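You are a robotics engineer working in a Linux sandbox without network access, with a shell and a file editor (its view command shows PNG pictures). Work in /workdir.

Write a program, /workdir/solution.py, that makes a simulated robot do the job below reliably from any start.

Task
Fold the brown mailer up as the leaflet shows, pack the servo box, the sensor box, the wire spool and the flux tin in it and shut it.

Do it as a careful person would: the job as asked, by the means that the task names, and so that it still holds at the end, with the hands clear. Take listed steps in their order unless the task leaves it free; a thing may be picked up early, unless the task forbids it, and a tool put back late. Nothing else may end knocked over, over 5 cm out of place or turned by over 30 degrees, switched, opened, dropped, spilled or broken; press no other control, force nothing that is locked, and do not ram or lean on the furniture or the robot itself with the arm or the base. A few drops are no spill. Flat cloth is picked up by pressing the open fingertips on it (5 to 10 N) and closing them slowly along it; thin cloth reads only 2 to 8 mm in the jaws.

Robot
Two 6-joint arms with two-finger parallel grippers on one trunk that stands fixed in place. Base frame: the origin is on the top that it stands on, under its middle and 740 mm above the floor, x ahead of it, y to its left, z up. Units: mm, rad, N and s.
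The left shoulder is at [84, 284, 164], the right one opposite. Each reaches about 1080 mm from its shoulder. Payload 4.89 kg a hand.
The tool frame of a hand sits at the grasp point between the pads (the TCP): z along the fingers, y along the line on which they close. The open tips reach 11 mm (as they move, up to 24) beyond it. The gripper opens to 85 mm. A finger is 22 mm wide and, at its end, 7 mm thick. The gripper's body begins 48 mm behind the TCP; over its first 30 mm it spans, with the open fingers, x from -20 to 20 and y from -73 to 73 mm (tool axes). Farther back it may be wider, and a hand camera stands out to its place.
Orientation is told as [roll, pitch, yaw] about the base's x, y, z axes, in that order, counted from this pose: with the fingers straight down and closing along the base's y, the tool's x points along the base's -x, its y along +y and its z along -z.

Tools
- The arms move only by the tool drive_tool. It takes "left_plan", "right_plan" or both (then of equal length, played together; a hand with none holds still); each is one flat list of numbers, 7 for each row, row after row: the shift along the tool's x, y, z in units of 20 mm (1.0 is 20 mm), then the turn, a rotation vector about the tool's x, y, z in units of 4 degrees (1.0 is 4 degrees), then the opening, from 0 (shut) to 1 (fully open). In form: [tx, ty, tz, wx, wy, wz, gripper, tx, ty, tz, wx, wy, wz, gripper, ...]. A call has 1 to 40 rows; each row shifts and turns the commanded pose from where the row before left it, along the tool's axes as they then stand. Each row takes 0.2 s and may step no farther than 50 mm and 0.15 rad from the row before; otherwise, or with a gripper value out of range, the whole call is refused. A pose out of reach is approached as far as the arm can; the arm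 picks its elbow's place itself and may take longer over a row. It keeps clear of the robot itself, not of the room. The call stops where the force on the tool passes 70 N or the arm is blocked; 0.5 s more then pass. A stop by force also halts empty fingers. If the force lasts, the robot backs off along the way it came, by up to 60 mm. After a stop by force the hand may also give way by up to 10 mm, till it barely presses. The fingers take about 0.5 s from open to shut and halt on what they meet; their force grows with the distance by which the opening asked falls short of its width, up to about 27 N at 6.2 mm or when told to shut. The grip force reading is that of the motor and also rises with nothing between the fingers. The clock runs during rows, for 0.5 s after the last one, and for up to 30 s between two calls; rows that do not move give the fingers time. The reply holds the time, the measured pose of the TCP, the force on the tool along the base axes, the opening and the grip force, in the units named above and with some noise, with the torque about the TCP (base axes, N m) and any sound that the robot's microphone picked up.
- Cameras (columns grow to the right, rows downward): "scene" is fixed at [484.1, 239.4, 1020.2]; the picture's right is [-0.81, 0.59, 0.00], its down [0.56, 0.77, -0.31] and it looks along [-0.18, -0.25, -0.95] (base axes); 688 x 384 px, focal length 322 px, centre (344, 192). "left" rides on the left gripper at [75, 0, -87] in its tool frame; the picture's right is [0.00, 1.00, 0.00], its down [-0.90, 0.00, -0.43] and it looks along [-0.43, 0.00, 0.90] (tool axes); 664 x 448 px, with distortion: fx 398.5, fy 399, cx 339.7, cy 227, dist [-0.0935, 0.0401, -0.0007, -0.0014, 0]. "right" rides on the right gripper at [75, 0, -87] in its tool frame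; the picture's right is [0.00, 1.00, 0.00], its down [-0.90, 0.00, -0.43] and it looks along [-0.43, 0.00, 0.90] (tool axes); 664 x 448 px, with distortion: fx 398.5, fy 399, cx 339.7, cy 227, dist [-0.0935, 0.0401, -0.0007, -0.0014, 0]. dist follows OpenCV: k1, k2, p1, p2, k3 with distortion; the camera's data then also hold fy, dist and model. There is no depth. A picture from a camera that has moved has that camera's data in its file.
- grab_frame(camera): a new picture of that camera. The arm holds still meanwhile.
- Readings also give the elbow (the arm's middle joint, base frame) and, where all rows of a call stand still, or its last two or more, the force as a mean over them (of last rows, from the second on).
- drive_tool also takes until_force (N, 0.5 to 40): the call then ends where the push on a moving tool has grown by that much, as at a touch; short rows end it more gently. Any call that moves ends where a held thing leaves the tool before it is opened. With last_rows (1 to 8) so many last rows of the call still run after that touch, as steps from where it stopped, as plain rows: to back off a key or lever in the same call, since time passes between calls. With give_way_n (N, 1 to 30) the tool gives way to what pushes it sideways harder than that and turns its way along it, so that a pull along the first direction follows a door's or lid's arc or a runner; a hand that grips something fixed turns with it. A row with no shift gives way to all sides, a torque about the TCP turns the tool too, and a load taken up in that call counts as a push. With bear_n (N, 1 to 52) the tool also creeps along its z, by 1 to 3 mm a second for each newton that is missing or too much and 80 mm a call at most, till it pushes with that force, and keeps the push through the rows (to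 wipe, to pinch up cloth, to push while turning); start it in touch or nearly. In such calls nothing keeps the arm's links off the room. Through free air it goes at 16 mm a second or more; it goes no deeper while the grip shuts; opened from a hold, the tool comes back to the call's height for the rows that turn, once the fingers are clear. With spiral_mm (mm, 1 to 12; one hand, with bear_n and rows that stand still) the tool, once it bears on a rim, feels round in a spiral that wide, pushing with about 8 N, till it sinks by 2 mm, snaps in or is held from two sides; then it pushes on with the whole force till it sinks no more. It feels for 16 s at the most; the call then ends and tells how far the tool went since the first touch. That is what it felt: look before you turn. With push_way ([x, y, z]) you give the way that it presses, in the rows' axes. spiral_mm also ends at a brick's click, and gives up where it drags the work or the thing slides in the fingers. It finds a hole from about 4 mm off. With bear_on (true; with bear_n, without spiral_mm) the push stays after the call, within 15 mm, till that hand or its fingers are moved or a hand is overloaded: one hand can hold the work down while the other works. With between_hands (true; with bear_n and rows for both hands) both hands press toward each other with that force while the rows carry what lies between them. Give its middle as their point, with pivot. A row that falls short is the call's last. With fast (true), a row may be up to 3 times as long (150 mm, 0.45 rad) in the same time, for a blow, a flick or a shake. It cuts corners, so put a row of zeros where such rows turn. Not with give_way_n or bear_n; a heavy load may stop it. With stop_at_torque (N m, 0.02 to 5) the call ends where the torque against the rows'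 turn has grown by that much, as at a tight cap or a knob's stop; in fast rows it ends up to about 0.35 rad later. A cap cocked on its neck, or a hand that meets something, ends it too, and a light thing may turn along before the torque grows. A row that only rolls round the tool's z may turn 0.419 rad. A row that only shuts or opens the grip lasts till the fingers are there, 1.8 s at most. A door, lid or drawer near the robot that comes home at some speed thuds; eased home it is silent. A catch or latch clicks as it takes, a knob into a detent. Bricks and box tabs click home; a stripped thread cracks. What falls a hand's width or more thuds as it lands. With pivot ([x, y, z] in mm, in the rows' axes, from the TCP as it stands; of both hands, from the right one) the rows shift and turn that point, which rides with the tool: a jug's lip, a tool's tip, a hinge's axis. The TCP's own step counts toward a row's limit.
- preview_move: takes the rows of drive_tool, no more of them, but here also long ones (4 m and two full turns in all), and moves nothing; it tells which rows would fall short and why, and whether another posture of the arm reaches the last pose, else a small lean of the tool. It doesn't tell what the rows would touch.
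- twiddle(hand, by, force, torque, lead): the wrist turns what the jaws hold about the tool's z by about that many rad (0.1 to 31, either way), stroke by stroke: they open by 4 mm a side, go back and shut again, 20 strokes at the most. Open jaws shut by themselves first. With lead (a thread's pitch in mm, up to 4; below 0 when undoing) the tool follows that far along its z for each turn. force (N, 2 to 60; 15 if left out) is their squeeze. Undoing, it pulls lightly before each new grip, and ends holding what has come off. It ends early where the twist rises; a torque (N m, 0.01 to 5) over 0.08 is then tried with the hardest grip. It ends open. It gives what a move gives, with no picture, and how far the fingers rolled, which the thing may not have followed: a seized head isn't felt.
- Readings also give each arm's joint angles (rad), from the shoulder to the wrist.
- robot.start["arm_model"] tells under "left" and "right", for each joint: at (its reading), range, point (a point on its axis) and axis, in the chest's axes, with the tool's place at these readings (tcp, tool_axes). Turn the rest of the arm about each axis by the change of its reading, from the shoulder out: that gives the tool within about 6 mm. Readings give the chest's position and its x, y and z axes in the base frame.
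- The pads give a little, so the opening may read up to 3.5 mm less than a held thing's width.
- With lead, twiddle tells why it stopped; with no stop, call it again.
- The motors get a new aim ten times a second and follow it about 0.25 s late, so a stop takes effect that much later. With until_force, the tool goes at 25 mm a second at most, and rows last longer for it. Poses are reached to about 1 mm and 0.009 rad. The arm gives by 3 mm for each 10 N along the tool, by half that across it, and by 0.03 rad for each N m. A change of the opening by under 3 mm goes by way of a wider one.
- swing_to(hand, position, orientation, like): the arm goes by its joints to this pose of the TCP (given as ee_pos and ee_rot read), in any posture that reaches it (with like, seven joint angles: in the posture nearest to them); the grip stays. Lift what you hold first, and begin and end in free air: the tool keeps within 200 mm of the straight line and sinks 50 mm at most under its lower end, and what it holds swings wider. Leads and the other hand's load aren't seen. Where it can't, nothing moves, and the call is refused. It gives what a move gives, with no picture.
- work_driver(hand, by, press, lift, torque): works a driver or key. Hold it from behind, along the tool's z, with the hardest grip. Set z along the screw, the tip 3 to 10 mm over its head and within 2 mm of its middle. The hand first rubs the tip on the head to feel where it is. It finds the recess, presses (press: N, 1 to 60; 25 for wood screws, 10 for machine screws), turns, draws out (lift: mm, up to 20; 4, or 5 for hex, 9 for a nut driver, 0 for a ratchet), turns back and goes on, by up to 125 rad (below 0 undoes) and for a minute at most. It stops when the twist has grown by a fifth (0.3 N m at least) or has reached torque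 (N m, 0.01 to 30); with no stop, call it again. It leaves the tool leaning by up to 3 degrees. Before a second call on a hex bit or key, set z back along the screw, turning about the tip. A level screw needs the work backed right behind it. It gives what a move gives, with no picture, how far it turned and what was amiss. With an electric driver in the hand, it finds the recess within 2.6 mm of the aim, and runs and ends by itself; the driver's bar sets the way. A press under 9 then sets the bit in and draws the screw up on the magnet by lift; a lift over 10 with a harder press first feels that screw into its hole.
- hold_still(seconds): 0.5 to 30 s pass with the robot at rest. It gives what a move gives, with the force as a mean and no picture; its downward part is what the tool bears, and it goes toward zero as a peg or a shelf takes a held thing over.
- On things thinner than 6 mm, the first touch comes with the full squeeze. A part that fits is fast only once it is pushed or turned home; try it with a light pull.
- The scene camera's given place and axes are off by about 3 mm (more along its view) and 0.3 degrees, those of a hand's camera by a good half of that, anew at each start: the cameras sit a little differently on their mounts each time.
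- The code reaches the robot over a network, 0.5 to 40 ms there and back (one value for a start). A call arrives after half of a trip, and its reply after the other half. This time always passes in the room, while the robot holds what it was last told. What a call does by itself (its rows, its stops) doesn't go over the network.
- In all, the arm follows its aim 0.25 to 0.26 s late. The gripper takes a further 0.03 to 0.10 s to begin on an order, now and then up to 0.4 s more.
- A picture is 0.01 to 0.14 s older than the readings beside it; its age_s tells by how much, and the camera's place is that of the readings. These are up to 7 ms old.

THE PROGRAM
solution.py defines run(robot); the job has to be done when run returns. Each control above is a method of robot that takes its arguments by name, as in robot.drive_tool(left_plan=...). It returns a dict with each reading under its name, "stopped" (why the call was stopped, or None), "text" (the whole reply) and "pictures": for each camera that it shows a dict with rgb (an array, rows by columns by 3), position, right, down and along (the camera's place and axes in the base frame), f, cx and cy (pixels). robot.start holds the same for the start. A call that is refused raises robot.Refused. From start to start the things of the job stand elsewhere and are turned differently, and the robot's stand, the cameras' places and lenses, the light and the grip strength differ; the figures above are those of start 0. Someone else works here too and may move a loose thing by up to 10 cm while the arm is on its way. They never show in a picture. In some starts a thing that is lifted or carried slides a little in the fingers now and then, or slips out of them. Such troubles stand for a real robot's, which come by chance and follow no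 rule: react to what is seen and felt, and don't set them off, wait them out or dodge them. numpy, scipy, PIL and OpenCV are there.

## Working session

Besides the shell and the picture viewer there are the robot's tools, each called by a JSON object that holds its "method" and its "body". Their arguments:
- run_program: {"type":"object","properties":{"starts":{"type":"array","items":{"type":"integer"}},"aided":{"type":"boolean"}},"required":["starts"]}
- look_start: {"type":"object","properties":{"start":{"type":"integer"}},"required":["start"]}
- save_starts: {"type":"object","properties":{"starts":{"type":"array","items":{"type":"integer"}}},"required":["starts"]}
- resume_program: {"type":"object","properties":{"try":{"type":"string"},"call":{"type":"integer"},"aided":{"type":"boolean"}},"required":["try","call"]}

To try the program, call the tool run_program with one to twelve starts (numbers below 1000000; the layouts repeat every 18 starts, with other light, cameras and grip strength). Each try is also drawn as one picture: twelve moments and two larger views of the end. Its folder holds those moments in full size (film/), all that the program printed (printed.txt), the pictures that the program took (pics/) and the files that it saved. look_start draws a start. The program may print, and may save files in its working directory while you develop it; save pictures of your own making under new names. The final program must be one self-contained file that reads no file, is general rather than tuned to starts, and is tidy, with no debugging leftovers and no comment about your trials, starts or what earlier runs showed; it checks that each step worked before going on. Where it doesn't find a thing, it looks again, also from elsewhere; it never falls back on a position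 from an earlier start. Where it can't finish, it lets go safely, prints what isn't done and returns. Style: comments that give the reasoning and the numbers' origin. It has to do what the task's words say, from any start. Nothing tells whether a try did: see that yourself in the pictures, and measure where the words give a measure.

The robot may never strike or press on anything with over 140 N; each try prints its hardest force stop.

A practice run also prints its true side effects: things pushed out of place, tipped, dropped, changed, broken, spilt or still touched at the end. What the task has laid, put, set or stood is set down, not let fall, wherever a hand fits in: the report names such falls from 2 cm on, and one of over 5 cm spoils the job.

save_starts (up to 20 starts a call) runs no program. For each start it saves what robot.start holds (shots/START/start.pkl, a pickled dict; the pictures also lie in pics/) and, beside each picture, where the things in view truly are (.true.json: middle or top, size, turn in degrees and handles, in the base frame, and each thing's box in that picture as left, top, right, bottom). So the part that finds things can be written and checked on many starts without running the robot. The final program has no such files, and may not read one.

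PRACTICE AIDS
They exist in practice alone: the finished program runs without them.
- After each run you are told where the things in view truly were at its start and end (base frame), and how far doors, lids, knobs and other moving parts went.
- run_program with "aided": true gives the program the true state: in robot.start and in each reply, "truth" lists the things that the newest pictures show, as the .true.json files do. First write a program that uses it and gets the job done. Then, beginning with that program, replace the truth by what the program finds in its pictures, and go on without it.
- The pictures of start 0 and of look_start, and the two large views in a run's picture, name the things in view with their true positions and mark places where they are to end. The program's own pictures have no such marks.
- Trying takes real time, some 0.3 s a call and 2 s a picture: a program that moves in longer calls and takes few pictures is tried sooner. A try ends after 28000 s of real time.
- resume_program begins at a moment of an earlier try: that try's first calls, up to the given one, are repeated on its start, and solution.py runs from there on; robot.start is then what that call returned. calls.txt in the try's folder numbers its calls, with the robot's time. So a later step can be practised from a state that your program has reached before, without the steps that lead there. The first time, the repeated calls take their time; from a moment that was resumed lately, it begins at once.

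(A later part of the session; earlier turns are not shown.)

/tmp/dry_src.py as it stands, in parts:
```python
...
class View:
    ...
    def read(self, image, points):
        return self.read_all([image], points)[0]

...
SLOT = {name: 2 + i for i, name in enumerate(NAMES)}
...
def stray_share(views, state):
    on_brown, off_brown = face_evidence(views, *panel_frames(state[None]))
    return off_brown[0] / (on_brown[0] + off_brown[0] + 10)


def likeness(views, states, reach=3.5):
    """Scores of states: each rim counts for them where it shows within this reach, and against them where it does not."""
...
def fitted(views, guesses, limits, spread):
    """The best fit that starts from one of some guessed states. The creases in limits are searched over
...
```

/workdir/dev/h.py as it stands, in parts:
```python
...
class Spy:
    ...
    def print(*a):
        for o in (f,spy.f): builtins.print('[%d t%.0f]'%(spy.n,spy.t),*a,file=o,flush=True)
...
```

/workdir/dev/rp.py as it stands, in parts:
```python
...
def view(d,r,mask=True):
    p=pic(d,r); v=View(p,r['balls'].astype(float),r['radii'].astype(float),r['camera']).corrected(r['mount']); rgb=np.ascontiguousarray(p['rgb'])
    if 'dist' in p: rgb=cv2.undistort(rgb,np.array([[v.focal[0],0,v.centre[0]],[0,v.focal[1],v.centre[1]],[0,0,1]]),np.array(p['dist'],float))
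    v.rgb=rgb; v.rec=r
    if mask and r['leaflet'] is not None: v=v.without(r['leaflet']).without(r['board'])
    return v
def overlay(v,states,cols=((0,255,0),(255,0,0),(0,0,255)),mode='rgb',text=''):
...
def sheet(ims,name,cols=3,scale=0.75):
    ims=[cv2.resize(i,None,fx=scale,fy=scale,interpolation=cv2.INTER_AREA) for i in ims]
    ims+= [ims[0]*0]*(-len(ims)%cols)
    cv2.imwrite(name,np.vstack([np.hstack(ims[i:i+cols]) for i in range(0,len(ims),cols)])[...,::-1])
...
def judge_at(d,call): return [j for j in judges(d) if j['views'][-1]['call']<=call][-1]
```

```bash
cd /workdir; cat src/56_fit.py; sed -n 60,155p src/30_mailer.py
```

```text
# ---------------------------------------------------------------------------- fitting the mailer
# A state is x, y, one angle for each panel (that of the floor is the mailer's yaw), and for each
# camera the shift and the turn by which it sits otherwise on its mount than it is thought to.
NAMES = list(PANELS)
SLOT = {name: 2 + i for i, name in enumerate(NAMES)}
SHAPE = 2 + len(NAMES)
CAMERA_SLOTS = {camera: SHAPE + 6 * i + np.arange(6) for i, camera in enumerate(HANDS + ("scene",))}
CREASE_AXES = np.array([EZ if parent is None else (way[1], -way[0], 0) for parent, _, way, _ in PANELS.values()])
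LABEL_CORNER = np.array([-220, -120])


def state_of(mailer):
    return np.r_[mailer.place, [mailer.folds[name] for name in NAMES[1:]], np.zeros(18)]


def mailer_of(state):
    return Mailer(*state[:3], {**FLAT, **dict(zip(NAMES[1:], state[3:]))})


def spreads(place, creases, hand_cameras=0.1, special=()):
    """Standard deviations for a state. Cameras are rated against the scene camera's 3 mm and 0.3 degrees."""
    spread = np.r_[place, place, place / 2.5, np.full(SHAPE - 3, creases),
                   np.outer([hand_cameras, hand_cameras, 1], [3, 3, 3, 0.3, 0.3, 0.3]).ravel()]
    for name, value in dict(special).items():
        spread[SLOT[name]] = value
    return spread


def panel_frames(states):
    """The origins and axes that fold_up gives the panels, for an array of states."""
    axes = Rotation.from_rotvec((np.radians(states[:, 2:SHAPE, None]) * CREASE_AXES).reshape(-1, 3)).as_matrix()
    axes = axes.reshape(len(states), len(NAMES), 3, 3)
    origins = np.full(axes.shape[:3], CARD / 2)
    origins[:, 0, :2] = states[:, :2]
    for i, (parent, crease, _, _) in enumerate(PANELS.values()):
        if parent:
            j = NAMES.index(parent)
            axes[:, i] = axes[:, j] @ axes[:, i]
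            origins[:, i] = origins[:, j] + (axes[:, j] - axes[:, i]) @ [*crease, 0]
    return origins, axes


def _labels():
    """Which panel each square mm of the blank belongs to."""
    points = np.stack(np.meshgrid(*[np.arange(n) + 0.5 for n in (440, 402)], [0], indexing="ij"), -1)[:, :, 0]
    points += [*LABEL_CORNER, CARD / 2]
    labels = np.full(points.shape[:2], -1, np.int8)
    for i, slab in enumerate(fold_up(FLAT).values()):
        labels[slab.distance(points) < 0] = i
    return labels


LABELS = _labels()


def label_at(x, y):
    return LABELS[(x - LABEL_CORNER[0]).clip(0, 439).astype(int), (y - LABEL_CORNER[1]).clip(0, 401).astype(int)]


class Spots:
    """Points on the panels, each with a way along its rim and one out over it."""

    def __init__(self, rows):
        rows = np.array(rows, float)
        self.panel, self.cut = rows[:, 0].astype(int), rows[:, 7] > 0
        self.vectors = np.dstack([rows[:, 1:7].reshape(-1, 3, 2), np.zeros((len(rows), 3))])
        self.first = np.searchsorted(self.panel, np.arange(len(NAMES) + 1))

    def placed(self, origins, axes):
        """The points, both their ways and their panels' normals, for arrays of panel frames."""
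        vectors = np.concatenate([self.vectors[a:b] @ np.swapaxes(axes[:, i, None], -1, -2)
                                  for i, (a, b) in enumerate(zip(self.first, self.first[1:]))], 1)
        return origins[:, self.panel] + vectors[:, :, 0], vectors[:, :, 1], vectors[:, :, 2], axes[..., 2][:, self.panel]


def _rim_spots(spacing):
    rows = []
    for i, (name, slab) in enumerate(fold_up(FLAT).items()):
        kin = [NAMES.index(other) for other in NAMES if PANELS[other][0] == name or PANELS[name][0] == other]
        for a, b, out in zip(slab.outline, np.roll(slab.outline, -1, 0), slab.normals):
            count = max(round(length(b - a) / spacing), 1)
            for x, y in a + np.outer((np.arange(count) + 0.5) / count, b - a):
                notch, tab = name == "front" and abs(x) < 14 and y < -100, abs(x) > INNER_END - 1 and 15 < abs(y) < 45
                if not notch and not tab:
                    rows.append((i, x, y, *unit(b - a), *out, label_at(*([x, y] + 1.5 * out)) not in kin))
    return Spots(rows)


def _face_spots(spacing):
    grid = np.array(list(itertools.product(np.arange(-210, 211, spacing), np.arange(-105, 277, spacing))), float)
    return Spots([(i, x, y, 1, 0, 0, 1, 0) for i in range(len(NAMES)) for x, y in grid[label_at(*grid.T) == i]])


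RIMS, FACES = _rim_spots(13.0), _face_spots(20)


class Sighting:
    """How the rims lie before an eye, for arrays of panel frames: the outermost line of each, the way
    across it, and whether it shows against the room (clear) or as a cut edge against other card (inner)."""

    def __init__(self, eye, origins, axes):
        points, along, out, normals = RIMS.placed(origins, axes)
        rays = points - eye
        self.range = length(rays)
        across = np.cross(along, rays / self.range[..., None])
        self.weight = length(across)
        self.across = across * (np.where(_dot(across, out) < 0, -1, 1) / (self.weight + 1e-9))[..., None]
        facing = _dot(normals, self.across)
        self.corner = points + normals * (CARD / 2 * np.sign(facing))[..., None]
        self.cut_width = CARD * np.abs(facing) * (_dot(out, rays) < 0)
        # What would a ray meet that just misses the rim?
        probes = (self.corner + 3.5 * self.across - eye).astype(np.float32)
        seen_from = np.einsum("bpi,bpij->jbp", eye - origins, axes).astype(np.float32)[:, :, None]
        ways = probes @ np.transpose(axes, (3, 0, 2, 1)).astype(np.float32)
        with np.errstate(divide="ignore", invalid="ignore"):
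            share = np.nan_to_num(-seen_from[2] / ways[2]).clip(-9, 9)
        met = (label_at(*(seen_from[:2] + share * ways[:2])) == np.arange(len(NAMES))) & (share > 0)
        behind = (np.where(met, share, np.inf).min(-1) - 1) * self.range
        self.clear = np.isinf(behind)
        self.inner = ~self.clear & (behind > -3) & RIMS.cut


def face_evidence(views, origins, axes):
    """How much of the card, in spots, lies on brown and how much on other colours."""
    points, _, _, normals = FACES.placed(origins, axes)
    on_brown = off_brown = 0
    for view in views:
        brown, _, free = view.read_card(points)
        seen = free * np.abs(_dot(normals, unit(points - view.eye)))
        on_brown, off_brown = on_brown + _dot(seen, brown), off_brown + _dot(seen, 1 - brown)
    return on_brown, off_brown


def stray_share(views, state):
    on_brown, off_brown = face_evidence(views, *panel_frames(state[None]))
    return off_brown[0] / (on_brown[0] + off_brown[0] + 10)


def likeness(views, states, reach=3.5):
    """Scores of states: each rim counts for them where it shows within this reach, and against them where it does not."""
    frames = panel_frames(states)
    total = -1.5 * face_evidence(views, *frames)[1]
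    for view in views:
        seen = Sighting(view.eye, *frames)
        inside, outside, middle = [view.read_card(seen.corner + by[..., None] * seen.across)
                                   for by in (np.array(-reach), np.array(reach), -seen.cut_width / 2)]
        signs = seen.clear * (inside[0] - outside[0] - 0.35) + seen.inner * (ramp(middle[1], 0.03, 0.13) - 0.4)
        total += (signs * seen.weight * np.minimum(inside[2], outside[2])).sum(1)
    return total


class Rims:
    """The rim spots for one state, and how they move for a unit of each of its numbers."""
    ERROR = 3.0  # mm for one spot; the errors along a rim go together, so it is set well above the scatter

    def __init__(self, state):
        origins, axes = panel_frames(state + 0.01 * np.eye(SHAPE + 1, len(state), -1))
        points = RIMS.placed(origins, axes)[0]
        self.frames, self.points, self.motions = (origins[:1], axes[:1]), points[0], (points[1:] - points[0]) / 0.01

    def slopes(self, camera, eye, axes, across):
        """How far each spot seems to move across its rim for a unit of each number of the state."""
        slopes = np.zeros((SHAPE + 18, len(across)))
        slopes[:SHAPE] = _dot(self.motions, across)
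        slopes[CAMERA_SLOTS[camera]] = -np.vstack([axes @ across.T, np.radians(axes @ np.cross(self.points - eye, across).T)])
        return slopes

    def promise(self, camera, eye, axes, shown):
        """The information that a picture from there would bring, if it showed these spots."""
        seen = Sighting(eye, *self.frames)
        slopes = self.slopes(camera, eye, axes, seen.across[0])
        return slopes * (shown * seen.weight[0] * (seen.clear[0] + 0.25 * seen.inner[0]) / self.ERROR ** 2) @ slopes.T

    def measure(self, view, reach):
        """The normal equations that pull the spots onto the nearest edges in a picture, and
        how much of the outline was found there and how much should have been."""
        seen = Sighting(view.eye, *self.frames)
        use = np.flatnonzero(seen.clear[0] | seen.inner[0])
        clear, across, pixel = seen.clear[0, use], seen.across[0, use], np.median(seen.range) / view.focal[0]
        step = max(0.5, pixel / 2)
        offsets = np.arange(-3 - int(1.5 * reach / step), 4 + int(1.5 * reach / step)) * step
        middle = seen.corner[0, use] - across * (~clear * seen.cut_width[0, use] / 2)[:, None]
        brown, contrast, free = view.read_card(middle[:, None] + offsets[:, None] * across[:, None])
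        signs, offsets = np.where(clear[:, None], brown[:, :-4] - brown[:, 4:], np.sqrt(contrast[:, 2:-2] / 0.2)), offsets[2:-2]
        peak = (signs * np.exp(-0.5 * (offsets / (1.5 * reach)) ** 2)).argmax(1)
        height = signs[np.arange(len(use)), peak]
        near = np.maximum(signs - 0.7 * height[:, None], 0) * (np.abs(offsets - offsets[peak, None]) < 4.1 * step)
        miss = near @ offsets / (near.sum(1) + 1e-9)
        shown = seen.weight[0, use] * (free.min(1) > 0.9)
        trust = ramp(height, 0.4, 0.65) / (1 + (miss / (0.6 * reach)) ** 2)
        weight = shown * trust * np.where(clear, 1, 0.4) / (self.ERROR ** 2 + (2 * pixel) ** 2)
        slopes = self.slopes(view.camera, view.eye, view.axes, seen.across[0])[:, use]
        return (slopes * weight @ slopes.T, slopes @ (weight * miss),
                (shown * clear) @ np.column_stack([ramp(height, 0.3, 0.5), np.ones(len(use))]))


Fit = collections.namedtuple("Fit", "state information sigma match")


def sigmas(information):
    return np.sqrt(np.diag(np.linalg.inv(information)))


def refined(views, state, expected, spread, reaches=(6, 4, 2.5, 2)):
    """Gauss-Newton steps against a prior. A fit's match is the share of its outline that the pictures bear out."""
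    for reach in reaches:
        rims = Rims(state)
        matrix, pull, found = map(sum, zip(*[rims.measure(view.corrected(state[CAMERA_SLOTS[view.camera]]), reach) for view in views]))
        matrix = matrix + np.diag(spread ** -2.0)
        state = state + np.linalg.solve(matrix, pull + (expected - state) / spread ** 2)
    return Fit(state, matrix, sigmas(matrix), (found[0] + 3) / (found[1] + 3))


def scanned(views, state, name, limits):
    """The state with the best angle for one crease; a panel that hangs on it may turn along or keep its direction."""
    slot, options = SLOT[name], []
    child = [SLOT[other] for other in NAMES if PANELS[other][0] == name and PANELS[other][2] == PANELS[name][2]]
    lever = length(Rims(state).motions[slot]).max()  # mm for a degree
    for angle in np.r_[state[slot], np.arange(limits[name][0], limits[name][1] + 1, 5 / lever)]:
        options.append(state.copy())
        options[-1][slot] = angle
        if child and NAMES[child[0] - 2] in limits and abs(angle - state[slot]) < 25:
            options.append(options[-1].copy())
            options[-1][child] -= angle - state[slot]
    options = np.array(options)
    return options[np.argmax(likeness(views, options) - 0.01 * length(options - state))]


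def fitted(views, guesses, limits, spread):
    """The best fit that starts from one of some guessed states. The creases in limits are searched over
    their whole ranges, all else only within the prior's spread."""
    fits = []
    for guess in guesses:
        fast = [SLOT[name] for name in held_fast(mailer_of(guess).folds)]
        loose = [name for name in NAMES if name in limits and SLOT[name] not in fast]
        guess, own_spread = guess.copy(), spread.copy()
        guess[fast], own_spread[fast] = 90, 0.05
        state = guess.copy()
        state[:3] = refined(views, guess, guess, spreads(spread[0], 0.01), (8, 5)).state[:3]
        for name in loose * min(len(loose), 2):
            state = scanned(views, state, name, limits)
        searched = np.isin(np.arange(len(state)), [SLOT[name] for name in loose])
        fits.append(refined(views, state, np.where(searched, state, guess), own_spread))
    return fits[np.argmax(likeness(views, np.array([fit.state for fit in fits]), 2.5))]


def borne_out(views, fit, match):
    return fit.match > match and stray_share(views, fit.state) < 0.15


def refitted(views, wider_views, fit, guesses, limits, spread):
    """A fit that the pictures do not bear out is weighed against two others: that a panel of the long
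    chain was knocked, and that someone has moved the mailer. They have to be clearly better."""
    knocked = {name: fit.state[SLOT[name]] + np.array([-28, 20]) for name in ("back", "lid", "tuck")}
    loose, far = spread.copy(), np.r_[10, 10, 4, spread[3:]]
    loose[[SLOT[name] for name in knocked]] = 12
    fits = [fit, fitted(views, [fit.state], {**knocked, **limits}, loose),
            fitted(views, [relocated(wider_views, guess, 120, 24) for guess in guesses[:2]], limits, far)]
    scores = likeness(wider_views, np.array([fit.state for fit in fits]), 4.5)
    return fits[np.argmax(np.where([True] + [other.match > 0.62 for other in fits[1:]], scores - [0, 4, 6], -np.inf))]


def relocated(views, state, reach, swivel):
    """The state at the place, within so many mm and degrees, where the mailer best fits the pictures."""
    def states(places):
        return np.column_stack([places, np.tile(state[3:], (len(places), 1))])

    steps = np.arange(-reach, reach + 1, 12.0)
    places = state[:3] + np.array(list(itertools.product(steps, steps, np.arange(-swivel, swivel + 1, 8.0))))
    spots = FACES.placed(*panel_frames(states(np.zeros((1, 3)))))[0][0, ::2]
    scores = np.zeros(len(places))
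    for some, view in itertools.product(np.array_split(np.arange(len(places)), len(places) // 500 + 1), views):
        scores[some] += view.read((view.brown - 0.7) * view.free, placed(places[some], spots)[0]).sum(1)
    starts = []
    for _ in range(3):
        starts.append(places[scores.argmax()])
        scores[length((places - starts[-1]) * [1, 1, 2]) < 30] = -np.inf
    return states(max((climb(lambda p: likeness(views, states(p), 7.0), start, (6, 6, 3), 2) for start in starts),
                      key=lambda found: found[1])[0][None])[0]
        "floor": (None, (0, 0), (0, 1), rectangle(-SIDE_X, SIDE_X, -WALL_Y, WALL_Y)),
        "front": ("floor", (0, -WALL_Y), (0, -1), rectangle(-EAR_X, EAR_X, -WALL_Y - WALL_HEIGHT, -WALL_Y)),
        "back": ("floor", (0, WALL_Y), (0, 1), rectangle(-EAR_X, EAR_X, WALL_Y, LID_Y)),
        "lid": ("back", (0, LID_Y), (0, 1), rectangle(-83, 83, LID_Y, TUCK_Y)),
        "tuck": ("lid", (0, TUCK_Y), (0, 1), tuck + [(-x, y) for x, y in tuck[::-1]]),
    }
    ear = np.array([(EAR_X, 60), (141.5, 60), (141.5, 97), (117, 111), (EAR_X, 112)])
    wing = np.array([(WING_X, 116), (100, 123), (110, 131), (120, 143), (132, 165), (132, 202), (WING_X, 219)])
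    inner = np.array([(INNER_X, -54), (INNER_END, -51), (INNER_END, 51), (INNER_X, 54)])
    for s in SIDES:
        flip = np.array([s, 1])
        panels["front ear", s] = ("front", (s * EAR_X, -86), (s, 0), ear * flip * [1, -1])
        panels["back ear", s] = ("back", (s * EAR_X, 86), (s, 0), ear * flip)
        panels["wing", s] = ("lid", (s * WING_X, 180), (s, 0), wing * flip)
        panels["outer", s] = ("floor", (s * SIDE_X, 0), (s, 0), rectangle(SIDE_X, TOP_X, -58, 58) * flip)
        panels["top", s] = (("outer", s), (s * TOP_X, 0), (s, 0), rectangle(TOP_X, INNER_X, -54, 54) * flip)
        panels["inner", s] = (("top", s), (s * INNER_X, 0), (s, 0), inner * flip)
    return panels


PANELS = _panels()
FLAT = {name: 0.0 for name in PANELS}


def fold_up(folds, origin=np.zeros(3), axes=np.eye(3)):
    """The panels as slabs for these crease angles. Each slab keeps the flat blank's x and y
    as its own coordinates, and its z points out of the card's inner face."""
    slabs = {}
    for name, (parent, crease, way, outline) in PANELS.items():
        if parent is None:
            slabs[name] = Slab(origin + axes[:, 2] * CARD / 2, axes, outline, CARD / 2)
        else:
            R = slabs[parent].axes @ turn((way[1], -way[0], 0), folds[name])
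            slabs[name] = Slab(slabs[parent].at(*crease) - R @ [*crease, 0], R, outline, CARD / 2)
    return slabs


def double_wall(s):
    return [(name, s) for name in ("outer", "top", "inner", "front ear", "back ear")]


def latched(folds, s):
    """A side flap that is rolled in but not caught springs out to about 50 degrees."""
    return folds["outer", s] > 78


def shut(folds):
    """So does a lid whose tuck flap is not in."""
    return folds["lid"] > 78


def held_fast(folds):
    """The creases that are kept at a right angle by the box itself."""
    if shut(folds):
        return list(PANELS)[1:]
    return [name for s in SIDES if latched(folds, s) for name in double_wall(s)]


def rim_points(folds):
    """Points along the outlines of all panels, in the mailer's frame."""
    points = []
    for slab in fold_up(folds).values():
        corners = slab.corners()
        for a, b in zip(corners, np.roll(corners, -1, 0)):
            points += list(np.linspace(a, b, int(length(b - a) / 40) + 1, endpoint=False))
    return np.array(points)


def placed(places, points):
    """Points of the mailer's frame in the base frame, for an array of places (x, y, yaw)."""
    axes = Rotation.from_rotvec(np.radians(places[:, 2:]) * EZ).as_matrix()
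    return places[:, None] * [1, 1, 0] + points @ np.swapaxes(axes, 1, 2), axes


class Mailer:
    """Where the mailer stands on the table, and how far each crease is folded."""

    def __init__(self, x, y, yaw, folds=FLAT):
        self.origin, self.yaw, self.folds = np.array([x, y, 0.0]), wrap(yaw), dict(folds)
        self.place, self.axes = np.array([x, y, self.yaw]), turn(EZ, yaw)

    def moved(self, x, y, yaw):
        return Mailer(x, y, yaw, self.folds)

    def folded(self, changes):
        return Mailer(*self.origin[:2], self.yaw, {**self.folds, **changes})

    def slabs(self):
        return fold_up(self.folds, self.origin, self.axes)

    def to_base(self, p, R):
        return self.origin + p @ self.axes.T, self.axes @ R

    def from_base(self, p):
        return (p - self.origin) @ self.axes
```

```bash
cd /workdir; cat src/52_view.py; sed -n 1,60p src/30_mailer.py; for s in 23 28 29 36; do echo == $s; grep -A6 "tuck the lid in$" runs/045_start$s/log.txt | head -8 | cut -c1-170; done
```

```text
# ---------------------------------------------------------------------------- pictures
MAST_BALLS = np.vstack([MAST_FOOT, [(*(POLE_START + t * POLE_WAY), POLE_RADIUS) for t in np.arange(0, 1100, 22.0)]])


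def ramp(values, low, high):
    return np.clip((values - low) / (high - low), 0, 1)


def hidden(eye, rays, balls, radii):
    """Which unit rays from an eye meet one of the balls. Those round the eye itself are left out."""
    offsets = balls - eye
    far = length(offsets) > radii + 14
    return (rays @ offsets[far].T > np.sqrt(_dot(offsets, offsets) - np.minimum(radii, length(offsets)) ** 2 + 1e-6)[far]).any(-1)


class View:
    """A picture without its lens's distortion and its colour cast, sorted by colour.

    Colours are told by two logarithmic ratios, which do not change with brightness. Against the robot's own
    grey parts, green over red and blue over green read about (0.16, -0.04) on the table and
    (-0.15, -0.22) on card; the packing board is a little richer than card."""

    def __init__(self, picture, balls, radii, camera):
        self.camera, self.eye = camera, np.array(picture["position"], float)
        self.axes = np.array([picture[name] for name in ("right", "down", "along")], float)
        self.focal = np.array([picture["f"], picture.get("fy", picture["f"])], float)
        self.centre = np.array([picture["cx"], picture["cy"]]) - 0.5
        rgb = np.ascontiguousarray(picture["rgb"][..., :3])
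        if "dist" in picture:
            lens = np.array([[self.focal[0], 0, self.centre[0]], [0, self.focal[1], self.centre[1]], [0, 0, 1]])
            rgb = cv2.undistort(rgb, lens, np.array(picture["dist"], float))
        self.size = rgb.shape[1::-1]
        balls, radii = np.vstack([balls, MAST_BALLS[:, :3]]), np.r_[radii, MAST_BALLS[:, 3]]
        rays = self.rays(4)
        self.free = 1 - self.enlarged(hidden(self.eye, rays, balls, radii + 4))
        self.free[[0, 1, -2, -1]], self.free[:, [0, 1, -2, -1]] = 0, 0
        logs = np.log(cv2.GaussianBlur(rgb.astype(np.float32), (0, 0), 0.8) + 4)
        ratios = np.diff(logs, axis=2)
        grey = self.enlarged(hidden(self.eye, rays, balls[:-len(MAST_BALLS)], 0.55 * radii[:-len(MAST_BALLS)])) > 0.5
        self.ratios = ratios - (np.median(ratios[grey], 0) if grey.sum() > 300 else 0)
        self.light = logs.mean(2) - 4
        a, b = self.ratios[..., 0], self.ratios[..., 1]
        warmth, off_hue = -0.56 * a - 0.83 * b, np.abs(0.83 * a - 0.56 * b)
        self.brown = ramp(warmth, 0.07, 0.19) * ramp(off_hue - 0.25 * warmth, 0.14, 0.06) * ramp(warmth, 0.85, 0.7)
        self.green = ramp(a, 0.05, 0.11) * ramp(b - 0.5 * a, 0.04, -0.02)
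        # Cut edges show their flutes, so they stand out from the card behind them by contrast.
        mean, square = [cv2.GaussianBlur(self.light ** power, (0, 0), np.clip(1.1 * self.focal[0] / self.eye[2], 1.2, 3))
                        for power in (1, 2)]
        self.contrast = np.sqrt(np.abs(square - mean ** 2))

    def corrected(self, offset):
        """This view with its camera shifted (mm) and turned (degrees), both in its own axes."""
        view = copy.copy(self)
        view.eye, view.axes = self.eye + offset[:3] @ self.axes, self.axes @ turn(offset[3:] @ self.axes, 1).T
        return view

    def rays(self, step):
        """Unit rays through the middles of blocks of pixels."""
        columns, rows = [(np.arange(n // step) + 0.5) * n / (n // step) - 0.5 for n in self.size]
        pixels = (np.stack(np.meshgrid(columns, rows), -1) - self.centre) / self.focal
        return unit(pixels @ self.axes[:2] + self.axes[2])

    def enlarged(self, blocks):
        return cv2.resize(blocks.astype(np.float32), self.size)

    def project(self, points):
        local = (points - self.eye) @ self.axes.T
        return local[..., :2] / np.maximum(local[..., 2:], 1e-2) * self.focal + self.centre

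    def read_all(self, images, points):
        """The values of some images where these points appear, 0 outside of them."""
        pixels = self.project(points).clip(-9, 4000).astype(np.float32)
        count = pixels[..., 0].size
        rows = np.resize(pixels, (count // 1000 + 1, 1000, 2))
        return [cv2.remap(image.astype(np.float32, copy=False), rows, None, cv2.INTER_LINEAR).ravel()[:count].reshape(pixels.shape[:-1])
                for image in images]

    def read(self, image, points):
        return self.read_all([image], points)[0]

    def read_card(self, points):
        return self.read_all([self.brown, self.contrast, self.free], points)

    def outline(self, points):
        """The hull of some points' images, for OpenCV's drawing with 4 bits of fraction."""
        return cv2.convexHull(np.round(16 * self.project(points).clip(-4000, 4000)).astype(np.int32))

    def without(self, points):
        """This view, but for what the hull of these points hides."""
        view = copy.copy(self)
        if ((points - self.eye) @ self.axes[2]).min() > 1:
            view.free = cv2.fillConvexPoly(self.free.copy(), self.outline(points), 0, shift=4)
        return view


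# ---------------------------------------------------------------------------- the mailer
class Slab:
    """A convex outline in the x-y plane of a frame, so thick to either side."""

    def __init__(self, origin, axes, outline, half):
        self.origin, self.axes, self.half = np.asarray(origin, float), axes, half
        self.outline = np.asarray(outline, float)
        edges = np.roll(self.outline, -1, 0) - self.outline
        normals = unit(edges[:, ::-1] * [1, -1])
        if normals[0] @ (self.outline[0] - self.outline.mean(0)) < 0:
            normals = -normals
        self.normals, self.offsets = normals, _dot(normals, self.outline)
        facing = np.vstack([axes[:, 2], normals @ axes[:, :2].T])
        self.planes = np.column_stack([facing, facing @ self.origin + np.r_[0, self.offsets]])

    def at(self, x, y, z=0.0):
        return self.origin + self.axes @ [x, y, z]

    def corners(self, z=0.0):
        return self.origin + self.outline @ self.axes[:, :2].T + z * self.axes[:, 2]

    def grown(self, by):
        return Slab(self.origin, self.axes, self.outline + by * (self.normals + np.roll(self.normals, 1, 0)), self.half + by)

    def distance(self, points):
        heights = self.planes[:, :3] @ points.reshape(-1, 3).T - self.planes[:, 3:]
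        beside, above = heights[1:].max(0), np.abs(heights[0]) - self.half
        outside = np.sqrt(np.maximum(beside, 0) ** 2 + np.maximum(above, 0) ** 2)
        return (outside + np.minimum(np.maximum(beside, above), 0)).reshape(points.shape[:-1])


def rectangle(x0, x1, y0, y1):
    return [(x0, y0), (x1, y0), (x1, y1), (x0, y1)]


def slab_gap(slabs, centres, radii):
    distance = np.full(centres.shape[:-1], 1e3)
    for slab in slabs:
        distance = np.minimum(distance, slab.distance(centres))
    return (distance - radii).min(-1)


# The blank, as measured in the hand cameras' pictures. Its frame has the origin under the
# middle of the floor panel, x along the long side and y toward the lid.
CARD = 3.0
WALL_Y, SIDE_X, EAR_X, WING_X = 56.4, 93.2, 90.0, 82.0
WALL_HEIGHT = 58.1
LID_Y, TUCK_Y, TUCK_END = 114.4, 224.1, 277.0
TOP_X, INNER_X, INNER_END = 151.3, 158.2, 214.0
DOUBLE_WALL_X = SIDE_X - (INNER_X - TOP_X) / 2
BOX_HEIGHT = WALL_HEIGHT + CARD
SIDES = (1, -1)


def _panels():
    """name: (parent, a point of its crease, the way it points from there, outline)."""
    tuck = [(78, TUCK_Y), (78, 255), (75, 266), (67, 274), (56, TUCK_END)]
    panels = {
        "floor": (None, (0, 0), (0, 1), rectangle(-SIDE_X, SIDE_X, -WALL_Y, WALL_Y)),
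== 23
[496 t1133] tuck the lid in
[516 t1183]       judge [516] right match 0.92 stray 0.05 sig [0.8 0.9 0.5] [2.4, 12.0] 0.4s
[516 t1183]     look err [-0.6  0.1  0.6] lid=91(-93) tuck=88(-68) BAD
[516 t1183]   slide left clamp [284.1  -9.4 -90.4] [256.1  -9.4  29.6] 9
[521 t1198]     glance m0.96 s0.19 moved [0. 0. 0.] err [-0.6  0.1  0.6] lid=91(-93) tuck=88(-68) BAD
[521 t1198] (the mailer does not look as it did)
[523 t1203]       judge [523] right match 0.86 stray 0.10 sig [0.7 0.9 0.5] [] 0.0s
== 28
[497 t1172] tuck the lid in
[513 t1218]       judge [513] left match 0.98 stray 0.00 sig [0.9 1.2 0.5] [3.3, 3.2] 0.3s
[513 t1218]     look err [ 1.1  0.4 -0.1] lid=92(-16) tuck=87(+4) BAD
[513 t1218] (the hands find no way to tuck the lid in)
[519 t1227]       judge [519] right match 0.95 stray 0.00 sig [0.8 0.7 0.5] [] 0.0s
[519 t1227]     look err [-2.9 -0.5 -0.1] lid=92(-15) tuck=87(+5) BAD
[519 t1227] (the hands find no way to tuck the lid in)
== 29
[509 t1151] tuck the lid in
[523 t1195]       judge [523] right match 0.88 stray 0.06 sig [0.8 0.9 0.5] [3.0, 11.3] 0.3s
[523 t1195]     look err [1.8 0.6 0.2] lid=91(-114) tuck=88(-47) BAD
[529 t1202]     glance m0.86 s0.11 moved [-0.6  0.5  0.1] err [0.2 0.7 0.4] lid=91(-114) tuck=88(-47) BAD
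[536 t1212]     glance m1.00 s0.20 moved [0. 0. 0.] err [0.2 0.7 0.4] lid=91(-114) tuck=88(-47) BAD
[536 t1212] (the mailer does not look as it did)
[542 t1221]       judge [541] left match 0.90 stray 0.10 sig [0.8 0.9 0.6] [] 0.9s
== 36
[543 t1218] tuck the lid in
[557 t1263]       judge [557] right match 0.95 stray 0.00 sig [1.  0.8 0.6] [0.0, 0.0] 0.3s
[557 t1263]     look err [-0.4 -1.6  0.3] lid=91(-1) tuck=88(+2) 
[563 t1271]     glance m0.99 s0.00 moved [-1.  -0.  -0.2] err [ 0.1 -0.7  0.2]  
[563 t1271]   prepared left [  0.  -33.3  89. ] [   0.    0. -100.] hold None cpu 105 real 3243 mem 238
[563 t1271] see that the lid stays down
[568 t1281]       judge [568] left match 0.88 stray 0.04 sig [0.9 0.8 0.4] [4.2, 12.0] 0.2s
--
```

```bash
cd /workdir; cat > /tmp/a.py <<'E'
exec(open('/workdir/dev/rp.py').read())
ims=[]
for d,c in (('045_start23',516),('045_start28',513),('045_start29',523),('045_start36',568),('045_start36',557),('045_start36',591)):
    j=judge_at(d,c); v=view(d,j['views'][-1])
    ims.append(overlay(v,[j['truth'],j['state']],text='%s %d'%(d,c)))
    V=[view(d,r) for r in j['views']]
    fits=[fitted(V,[g],j['limits'],j['spread']) for g in j['guesses']]
    print(d,c,[ (round(f.state[SLOT['lid']]),round(f.state[SLOT['tuck']]),round(f.match,2),round(stray_share(V,f.state),2),round(likeness(V,f.state[None],2.5)[0],1)) for f in fits])
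sheet(ims,'/tmp/a.png',3,0.8)
E
python3 /tmp/a.py
```

```text
045_start23 516 [(90, 90, np.float64(0.86), np.float64(0.0), np.float64(32.2)), (-1, 20, np.float64(0.92), np.float64(0.03), np.float64(36.2)), (-2, 20, np.float64(0.92), np.float64(0.03), np.float64(32.6))]
045_start28 513 [(90, 90, np.float64(0.98), np.float64(0.0), np.float64(31.3)), (76, 91, np.float64(0.98), np.float64(0.0), np.float64(47.0)), (9, 20, np.float64(0.91), np.float64(0.04), np.float64(20.7))]
045_start29 523 [(90, 90, np.float64(0.82), np.float64(0.0), np.float64(30.9)), (-11, 79, np.float64(0.99), np.float64(0.05), np.float64(39.7)), (-23, 31, np.float64(0.88), np.float64(0.04), np.float64(40.6))]
045_start36 568 [(90, 90, np.float64(0.96), np.float64(0.0), np.float64(39.9)), (79, 128, np.float64(0.96), np.float64(0.0), np.float64(67.8)), (90, 90, np.float64(0.96), np.float64(0.0), np.float64(39.9))]
045_start36 557 [(90, 90, np.float64(0.95), np.float64(0.0), np.float64(54.1)), (60, 80, np.float64(0.84), np.float64(0.04), np.float64(36.4)), (60, 80, np.float64(0.84), np.float64(0.04), np.float64(35.9))]
045_start36 591 [(90, 90, np.float64(0.99), np.float64(0.0), np.float64(46.4)), (2, 64, np.float64(0.99), np.float64(0.06), np.float64(39.3)), (45, 141, np.float64(0.92), np.float64(0.03), np.float64(52.6))]
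```

View /tmp/a.png

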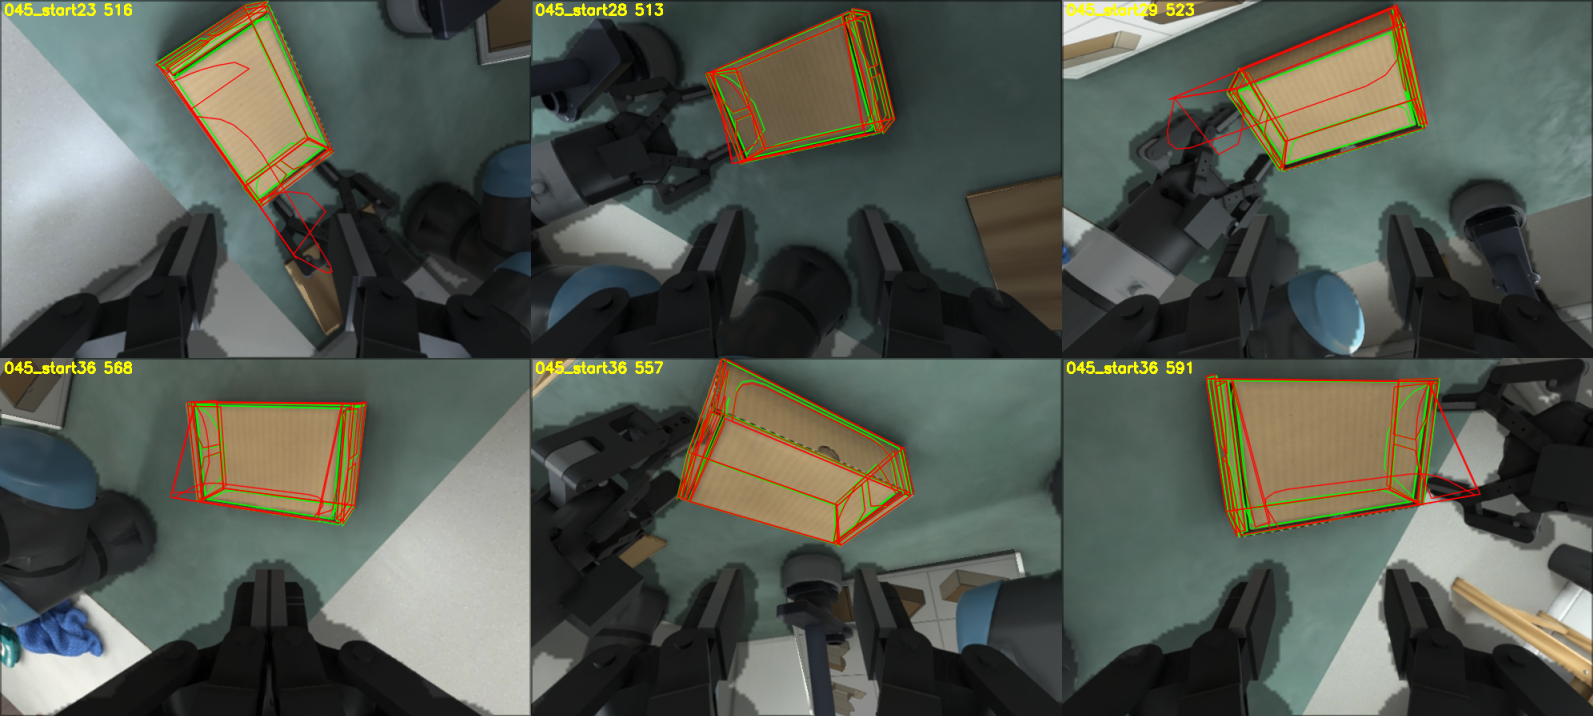

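```bash
cd /workdir; cat dev/sub.py; sed -n 66,100p src/72_look.py; cat dev/dry2.py | head -90; cat dev/dry.sh
```

```text
def sub(f,a,b):
    f='/workdir/'+f; s=open(f).read(); assert s.count(a)==1,(f,a,s.count(a)); open(f,'w').write(s.replace(a,b))
def between(f,a,b,new):
    f='/workdir/'+f; s=open(f).read(); assert s.count(a)==1,(f,a,s.count(a)); i=s.index(a); j=s.index(b,i+1) if b else len(s); open(f,'w').write(s[:i]+new+s[j:])
            rated.append((cost + doubt(hand, eyes[i], axes, shown), hand, i))
        for detours, count in ((False, 10), (True, 3)):
            for _, hand, i in sorted(rated)[:count]:
                path = self.path_to(hand, p[i], R[i], arms.opening[hand], detours=detours)
                if path:
                    arms.follow(hand, path, rest=2)
                    return self.view(hand)
        raise Trouble("no hand gets to where it could look")

    def view_points(self, points, distances, facing=EZ):
        return self.view_from_best(points.mean(0), distances, lambda hand, eye, axes, shown: 12 * (1 - shown(points).mean())
                                   + 4 * (1 - unit(eye - points.mean(0)) @ facing))

    def view_mailer(self, state, information, wanted, distances=(300, 380), hands=HANDS):
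        """A view from where the standard deviations of a state would come closest to the wanted ones."""
        rims = Rims(state)
        weights = 0.3 + np.minimum(length(rims.motions[3:]).T @ (1 / wanted[3:SHAPE]), 1)

        def doubt(hand, eye, axes, shown):
            visible = shown(rims.points)
            return ((sigmas(information + rims.promise(hand, eye, axes, visible)) / wanted) ** 2).sum() + 3 * (1 - visible.mean())
        return self.of_mailer(self.view_from_best(weights @ rims.points / weights.sum(), distances, doubt, hands))

    def find_room(self, views, margin):
        """Returns whether all was plainly seen. The leaflet and the board are taken so much bigger than they are."""
        table = find_table(views)
        leaflet, leaflet_score = find_leaflet(views, table)
        self.leaflet = leaflet_slab(leaflet)
        views = [view.without(self.leaflet.corners()) for view in views]
        blank, blank_score = find_blank(views, table)
        self.mailer = Mailer(*blank)
        board, board_score = find_board(views, table, self.mailer)
        self.board = Slab([*board[:2], BOARD_TOP / 2], turn(EZ, board[2]), centred(BOARD), BOARD_TOP / 2)
        loaded_board = Slab([*board[:2], 13], self.board.axes, centred(BOARD), 14)
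        self.room = Room(table, walls_by(table, leaflet, board), [self.leaflet.grown(margin), loaded_board.grown(margin / 4)])
# kinematic dry run of the whole job: perception is stubbed with the expected outcome
import sys,time,os,pickle,json; sys.path[:0]=['/workdir','/workdir/dev']
import numpy as np, types
S=types.ModuleType('solution'); sys.modules['solution']=S
exec(compile(''.join(open('/workdir/src/'+f).read() for f in sorted(os.listdir('/workdir/src'))),'/tmp/dry_src.py','exec'),S.__dict__)
x0=open('/workdir/dev/x0.py').read(); exec(x0[x0.index('def wall('):x0.index('class Spy')],S.__dict__)
import fake
np.set_printoptions(precision=1,suppress=True,linewidth=200)
start=int(sys.argv[1]); robot=fake.Fake(S,start); T={t['name']:t for t in robot.start['truth']}; robot.l['text']=''; robot.start['text']=''
def hs(seconds): robot.l=dict(robot.l,time=robot.l['time']+seconds); return robot.l
robot.hold_still=hs
L,W,J=S.Lookout,S.Worker,S.Job; t0=time.process_time(); pics=[0]
class V:
    def without(s,p): return s
def view(b,camera,picture=None):
    v=V(); v.camera=camera; pics[0]+=1
    if camera!='scene':
        p,R=b.arms.aim[camera]; v.eye=p+R@S.CAMERA_PLACE; v.axes=S.CAMERA_AXES@R.T; B=[b.arms.balls(h) for h in S.HANDS]; v.B=np.vstack([B[0][0],B[1][0],S.MAST_BALLS[:,:3]]),np.r_[B[0][1],B[1][1],S.MAST_BALLS[:,3]]
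    return v
L.view=view
def refined(views,state,expected,spread,reaches=0):
    I=np.diag(spread**-2.); r=S.Rims(state)
    for v in views:
        rays=S.unit(r.points-v.eye); I=I+r.promise(v.camera,v.eye,v.axes,(abs(rays@v.axes[:2].T)<(rays@v.axes[2])[:,None]*S.CAMERA_FIELD).all(1)&~S.hidden(v.eye,rays,*v.B))
    return S.Fit(state,I,S.sigmas(I),1.)
S.refined=refined
def judge(b,views,guesses,limits,spread):
    f=refined(views,guesses[0],0,spread)
    if VERB: print('     view',len(views),views[-1].camera,f.sigma[:3],[round(f.sigma[S.SLOT[n]],1) for n in limits])
    return f
L.judge=judge; L.of_mailer=lambda b,v:v; S.fitted=lambda views,G,l,sp:refined(views,G[0],0,sp); S.borne_out=lambda *a:True; VERB=len(sys.argv)>2
def find_room(b,views,margin):
    k=start%18; r=S.true_room(k); b.leaflet=r.things[0]; bd=S.LAY[k][2]; b.board=S.Slab([*bd[:2],4],S.turn(S.EZ,bd[2]),S.centred(S.BOARD),4)
    tb=S.Slab(r.table.at(425,600),r.table.axes,S.centred(S.TABLE),0.); b.room=S.Room(tb,S.walls_by(tb,np.array(S.LAY[k][1]),np.array(bd)),[r.things[0].grown(margin),r.things[1].grown(margin/4)]); b.mailer=S.Mailer(*S.LAY[k][0]); return True
L.find_room=find_room
def note(b,view,things=None,enough=0):
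    for i,t in enumerate(b.things):
        if t.place is None:
            t.place=np.r_[T[t.name]['centre'][:2],T[t.name]['yaw']] if t.name in T else np.r_[b.board.at(*[(50,60),(-50,60),(50,-60),(-50,-60)][i])[:2],0]
    return things or b.things
L.note_things=note; S.Thing.slide_in=lambda *a:0
W.press=lambda *a,**k:None
S.Arms.force=lambda s,h:np.zeros(3)
want=[3.]; wd=S.Arms.width
S.Arms.width=lambda s,h:wd(s,h) or want[0]
bo=W.bring_out
def bring_out(b,t): was=t.place; bo(b,t); want[0]=3.; print("   brought out",was,t.place,b.grasp)
W.bring_out=bring_out
pk=J.pack
def pack(b,t):
    pk(b,t); want[0]=3.; print('   t=%.0f cpu=%.0f'%(b.arms.reply['time'],time.process_time()-t0))
J.pack=pack
pu=W.pick_up
def pick_up(b,t,g,h):
    want[0]=g[0][2]
    try: pu(b,t,g,h)
    except S.Trouble: want[0]=3.; raise
so=W.stow
def stow(b,*a):
    try: so(b,*a)
    finally: want[0]=3.
W.stow=stow
W.pick_up=pick_up
def pick(b,h,m): b.arms.drive(h,m.poses(b.mailer)[1:],step=10)
W.pick=pick
la=J.latch
def latch(b,h,m,s): la(b,h,m,s); b.clicked[s]=True
J.latch=latch
sl=W.slide
def slide(b,h,g,c): print('   slide',h,'clamp' if g.clamps else 'drag',c[0],c[-1],len(c)); sl(b,h,g,c)
W.slide=slide
pr=W.prepare
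def tl(b,h,m): b.arms.drive(h,m.poses(b.mailer)[1:2]); return True
W.try_lid=tl
bt=S.Route.by_trees
def by_trees(r):
    t=time.process_time(); p=bt(r); print('      trees',r.hand,r.ends*57.3 if not p else '',r.end_slack,p and len(p),'%.1fs'%(time.process_time()-t)); return p
S.Route.by_trees=by_trees
def prepare(b,task):
    st=task.staff(b.room,b.mailer,b.holding); print('   t=%.0f cpu=%.0f'%(b.arms.reply['time'],time.process_time()-t0),st and '%.1f/%.1f %s'%(st[0],task.ideal,st[1]),end=' '); return pr(b,task)
W.prepare=prepare
S.run(robot); print('END t=%.0f cpu=%.0f pics=%d'%(robot.l['time'],time.process_time()-t0,pics[0]))
#!/bin/sh
cd /workdir; cat src/*.py > /tmp/dry_src.py
for k in "$@"; do echo $k; done | xargs -P2 -I{} sh -c 'OMP_NUM_THREADS=1 OPENBLAS_NUM_THREADS=1 timeout 400 python3 dev/dry2.py {} > /tmp/dry_{}.txt 2>&1'
for k in "$@"; do echo "== $k: slides $(grep -c slide /tmp/dry_$k.txt) troubles $(grep -c '(the\|(no' /tmp/dry_$k.txt) trees $(grep -c trees /tmp/dry_$k.txt) $(grep -h 'Not fin\|Error' /tmp/dry_$k.txt) $(tail -1 /tmp/dry_$k.txt)"; done
```

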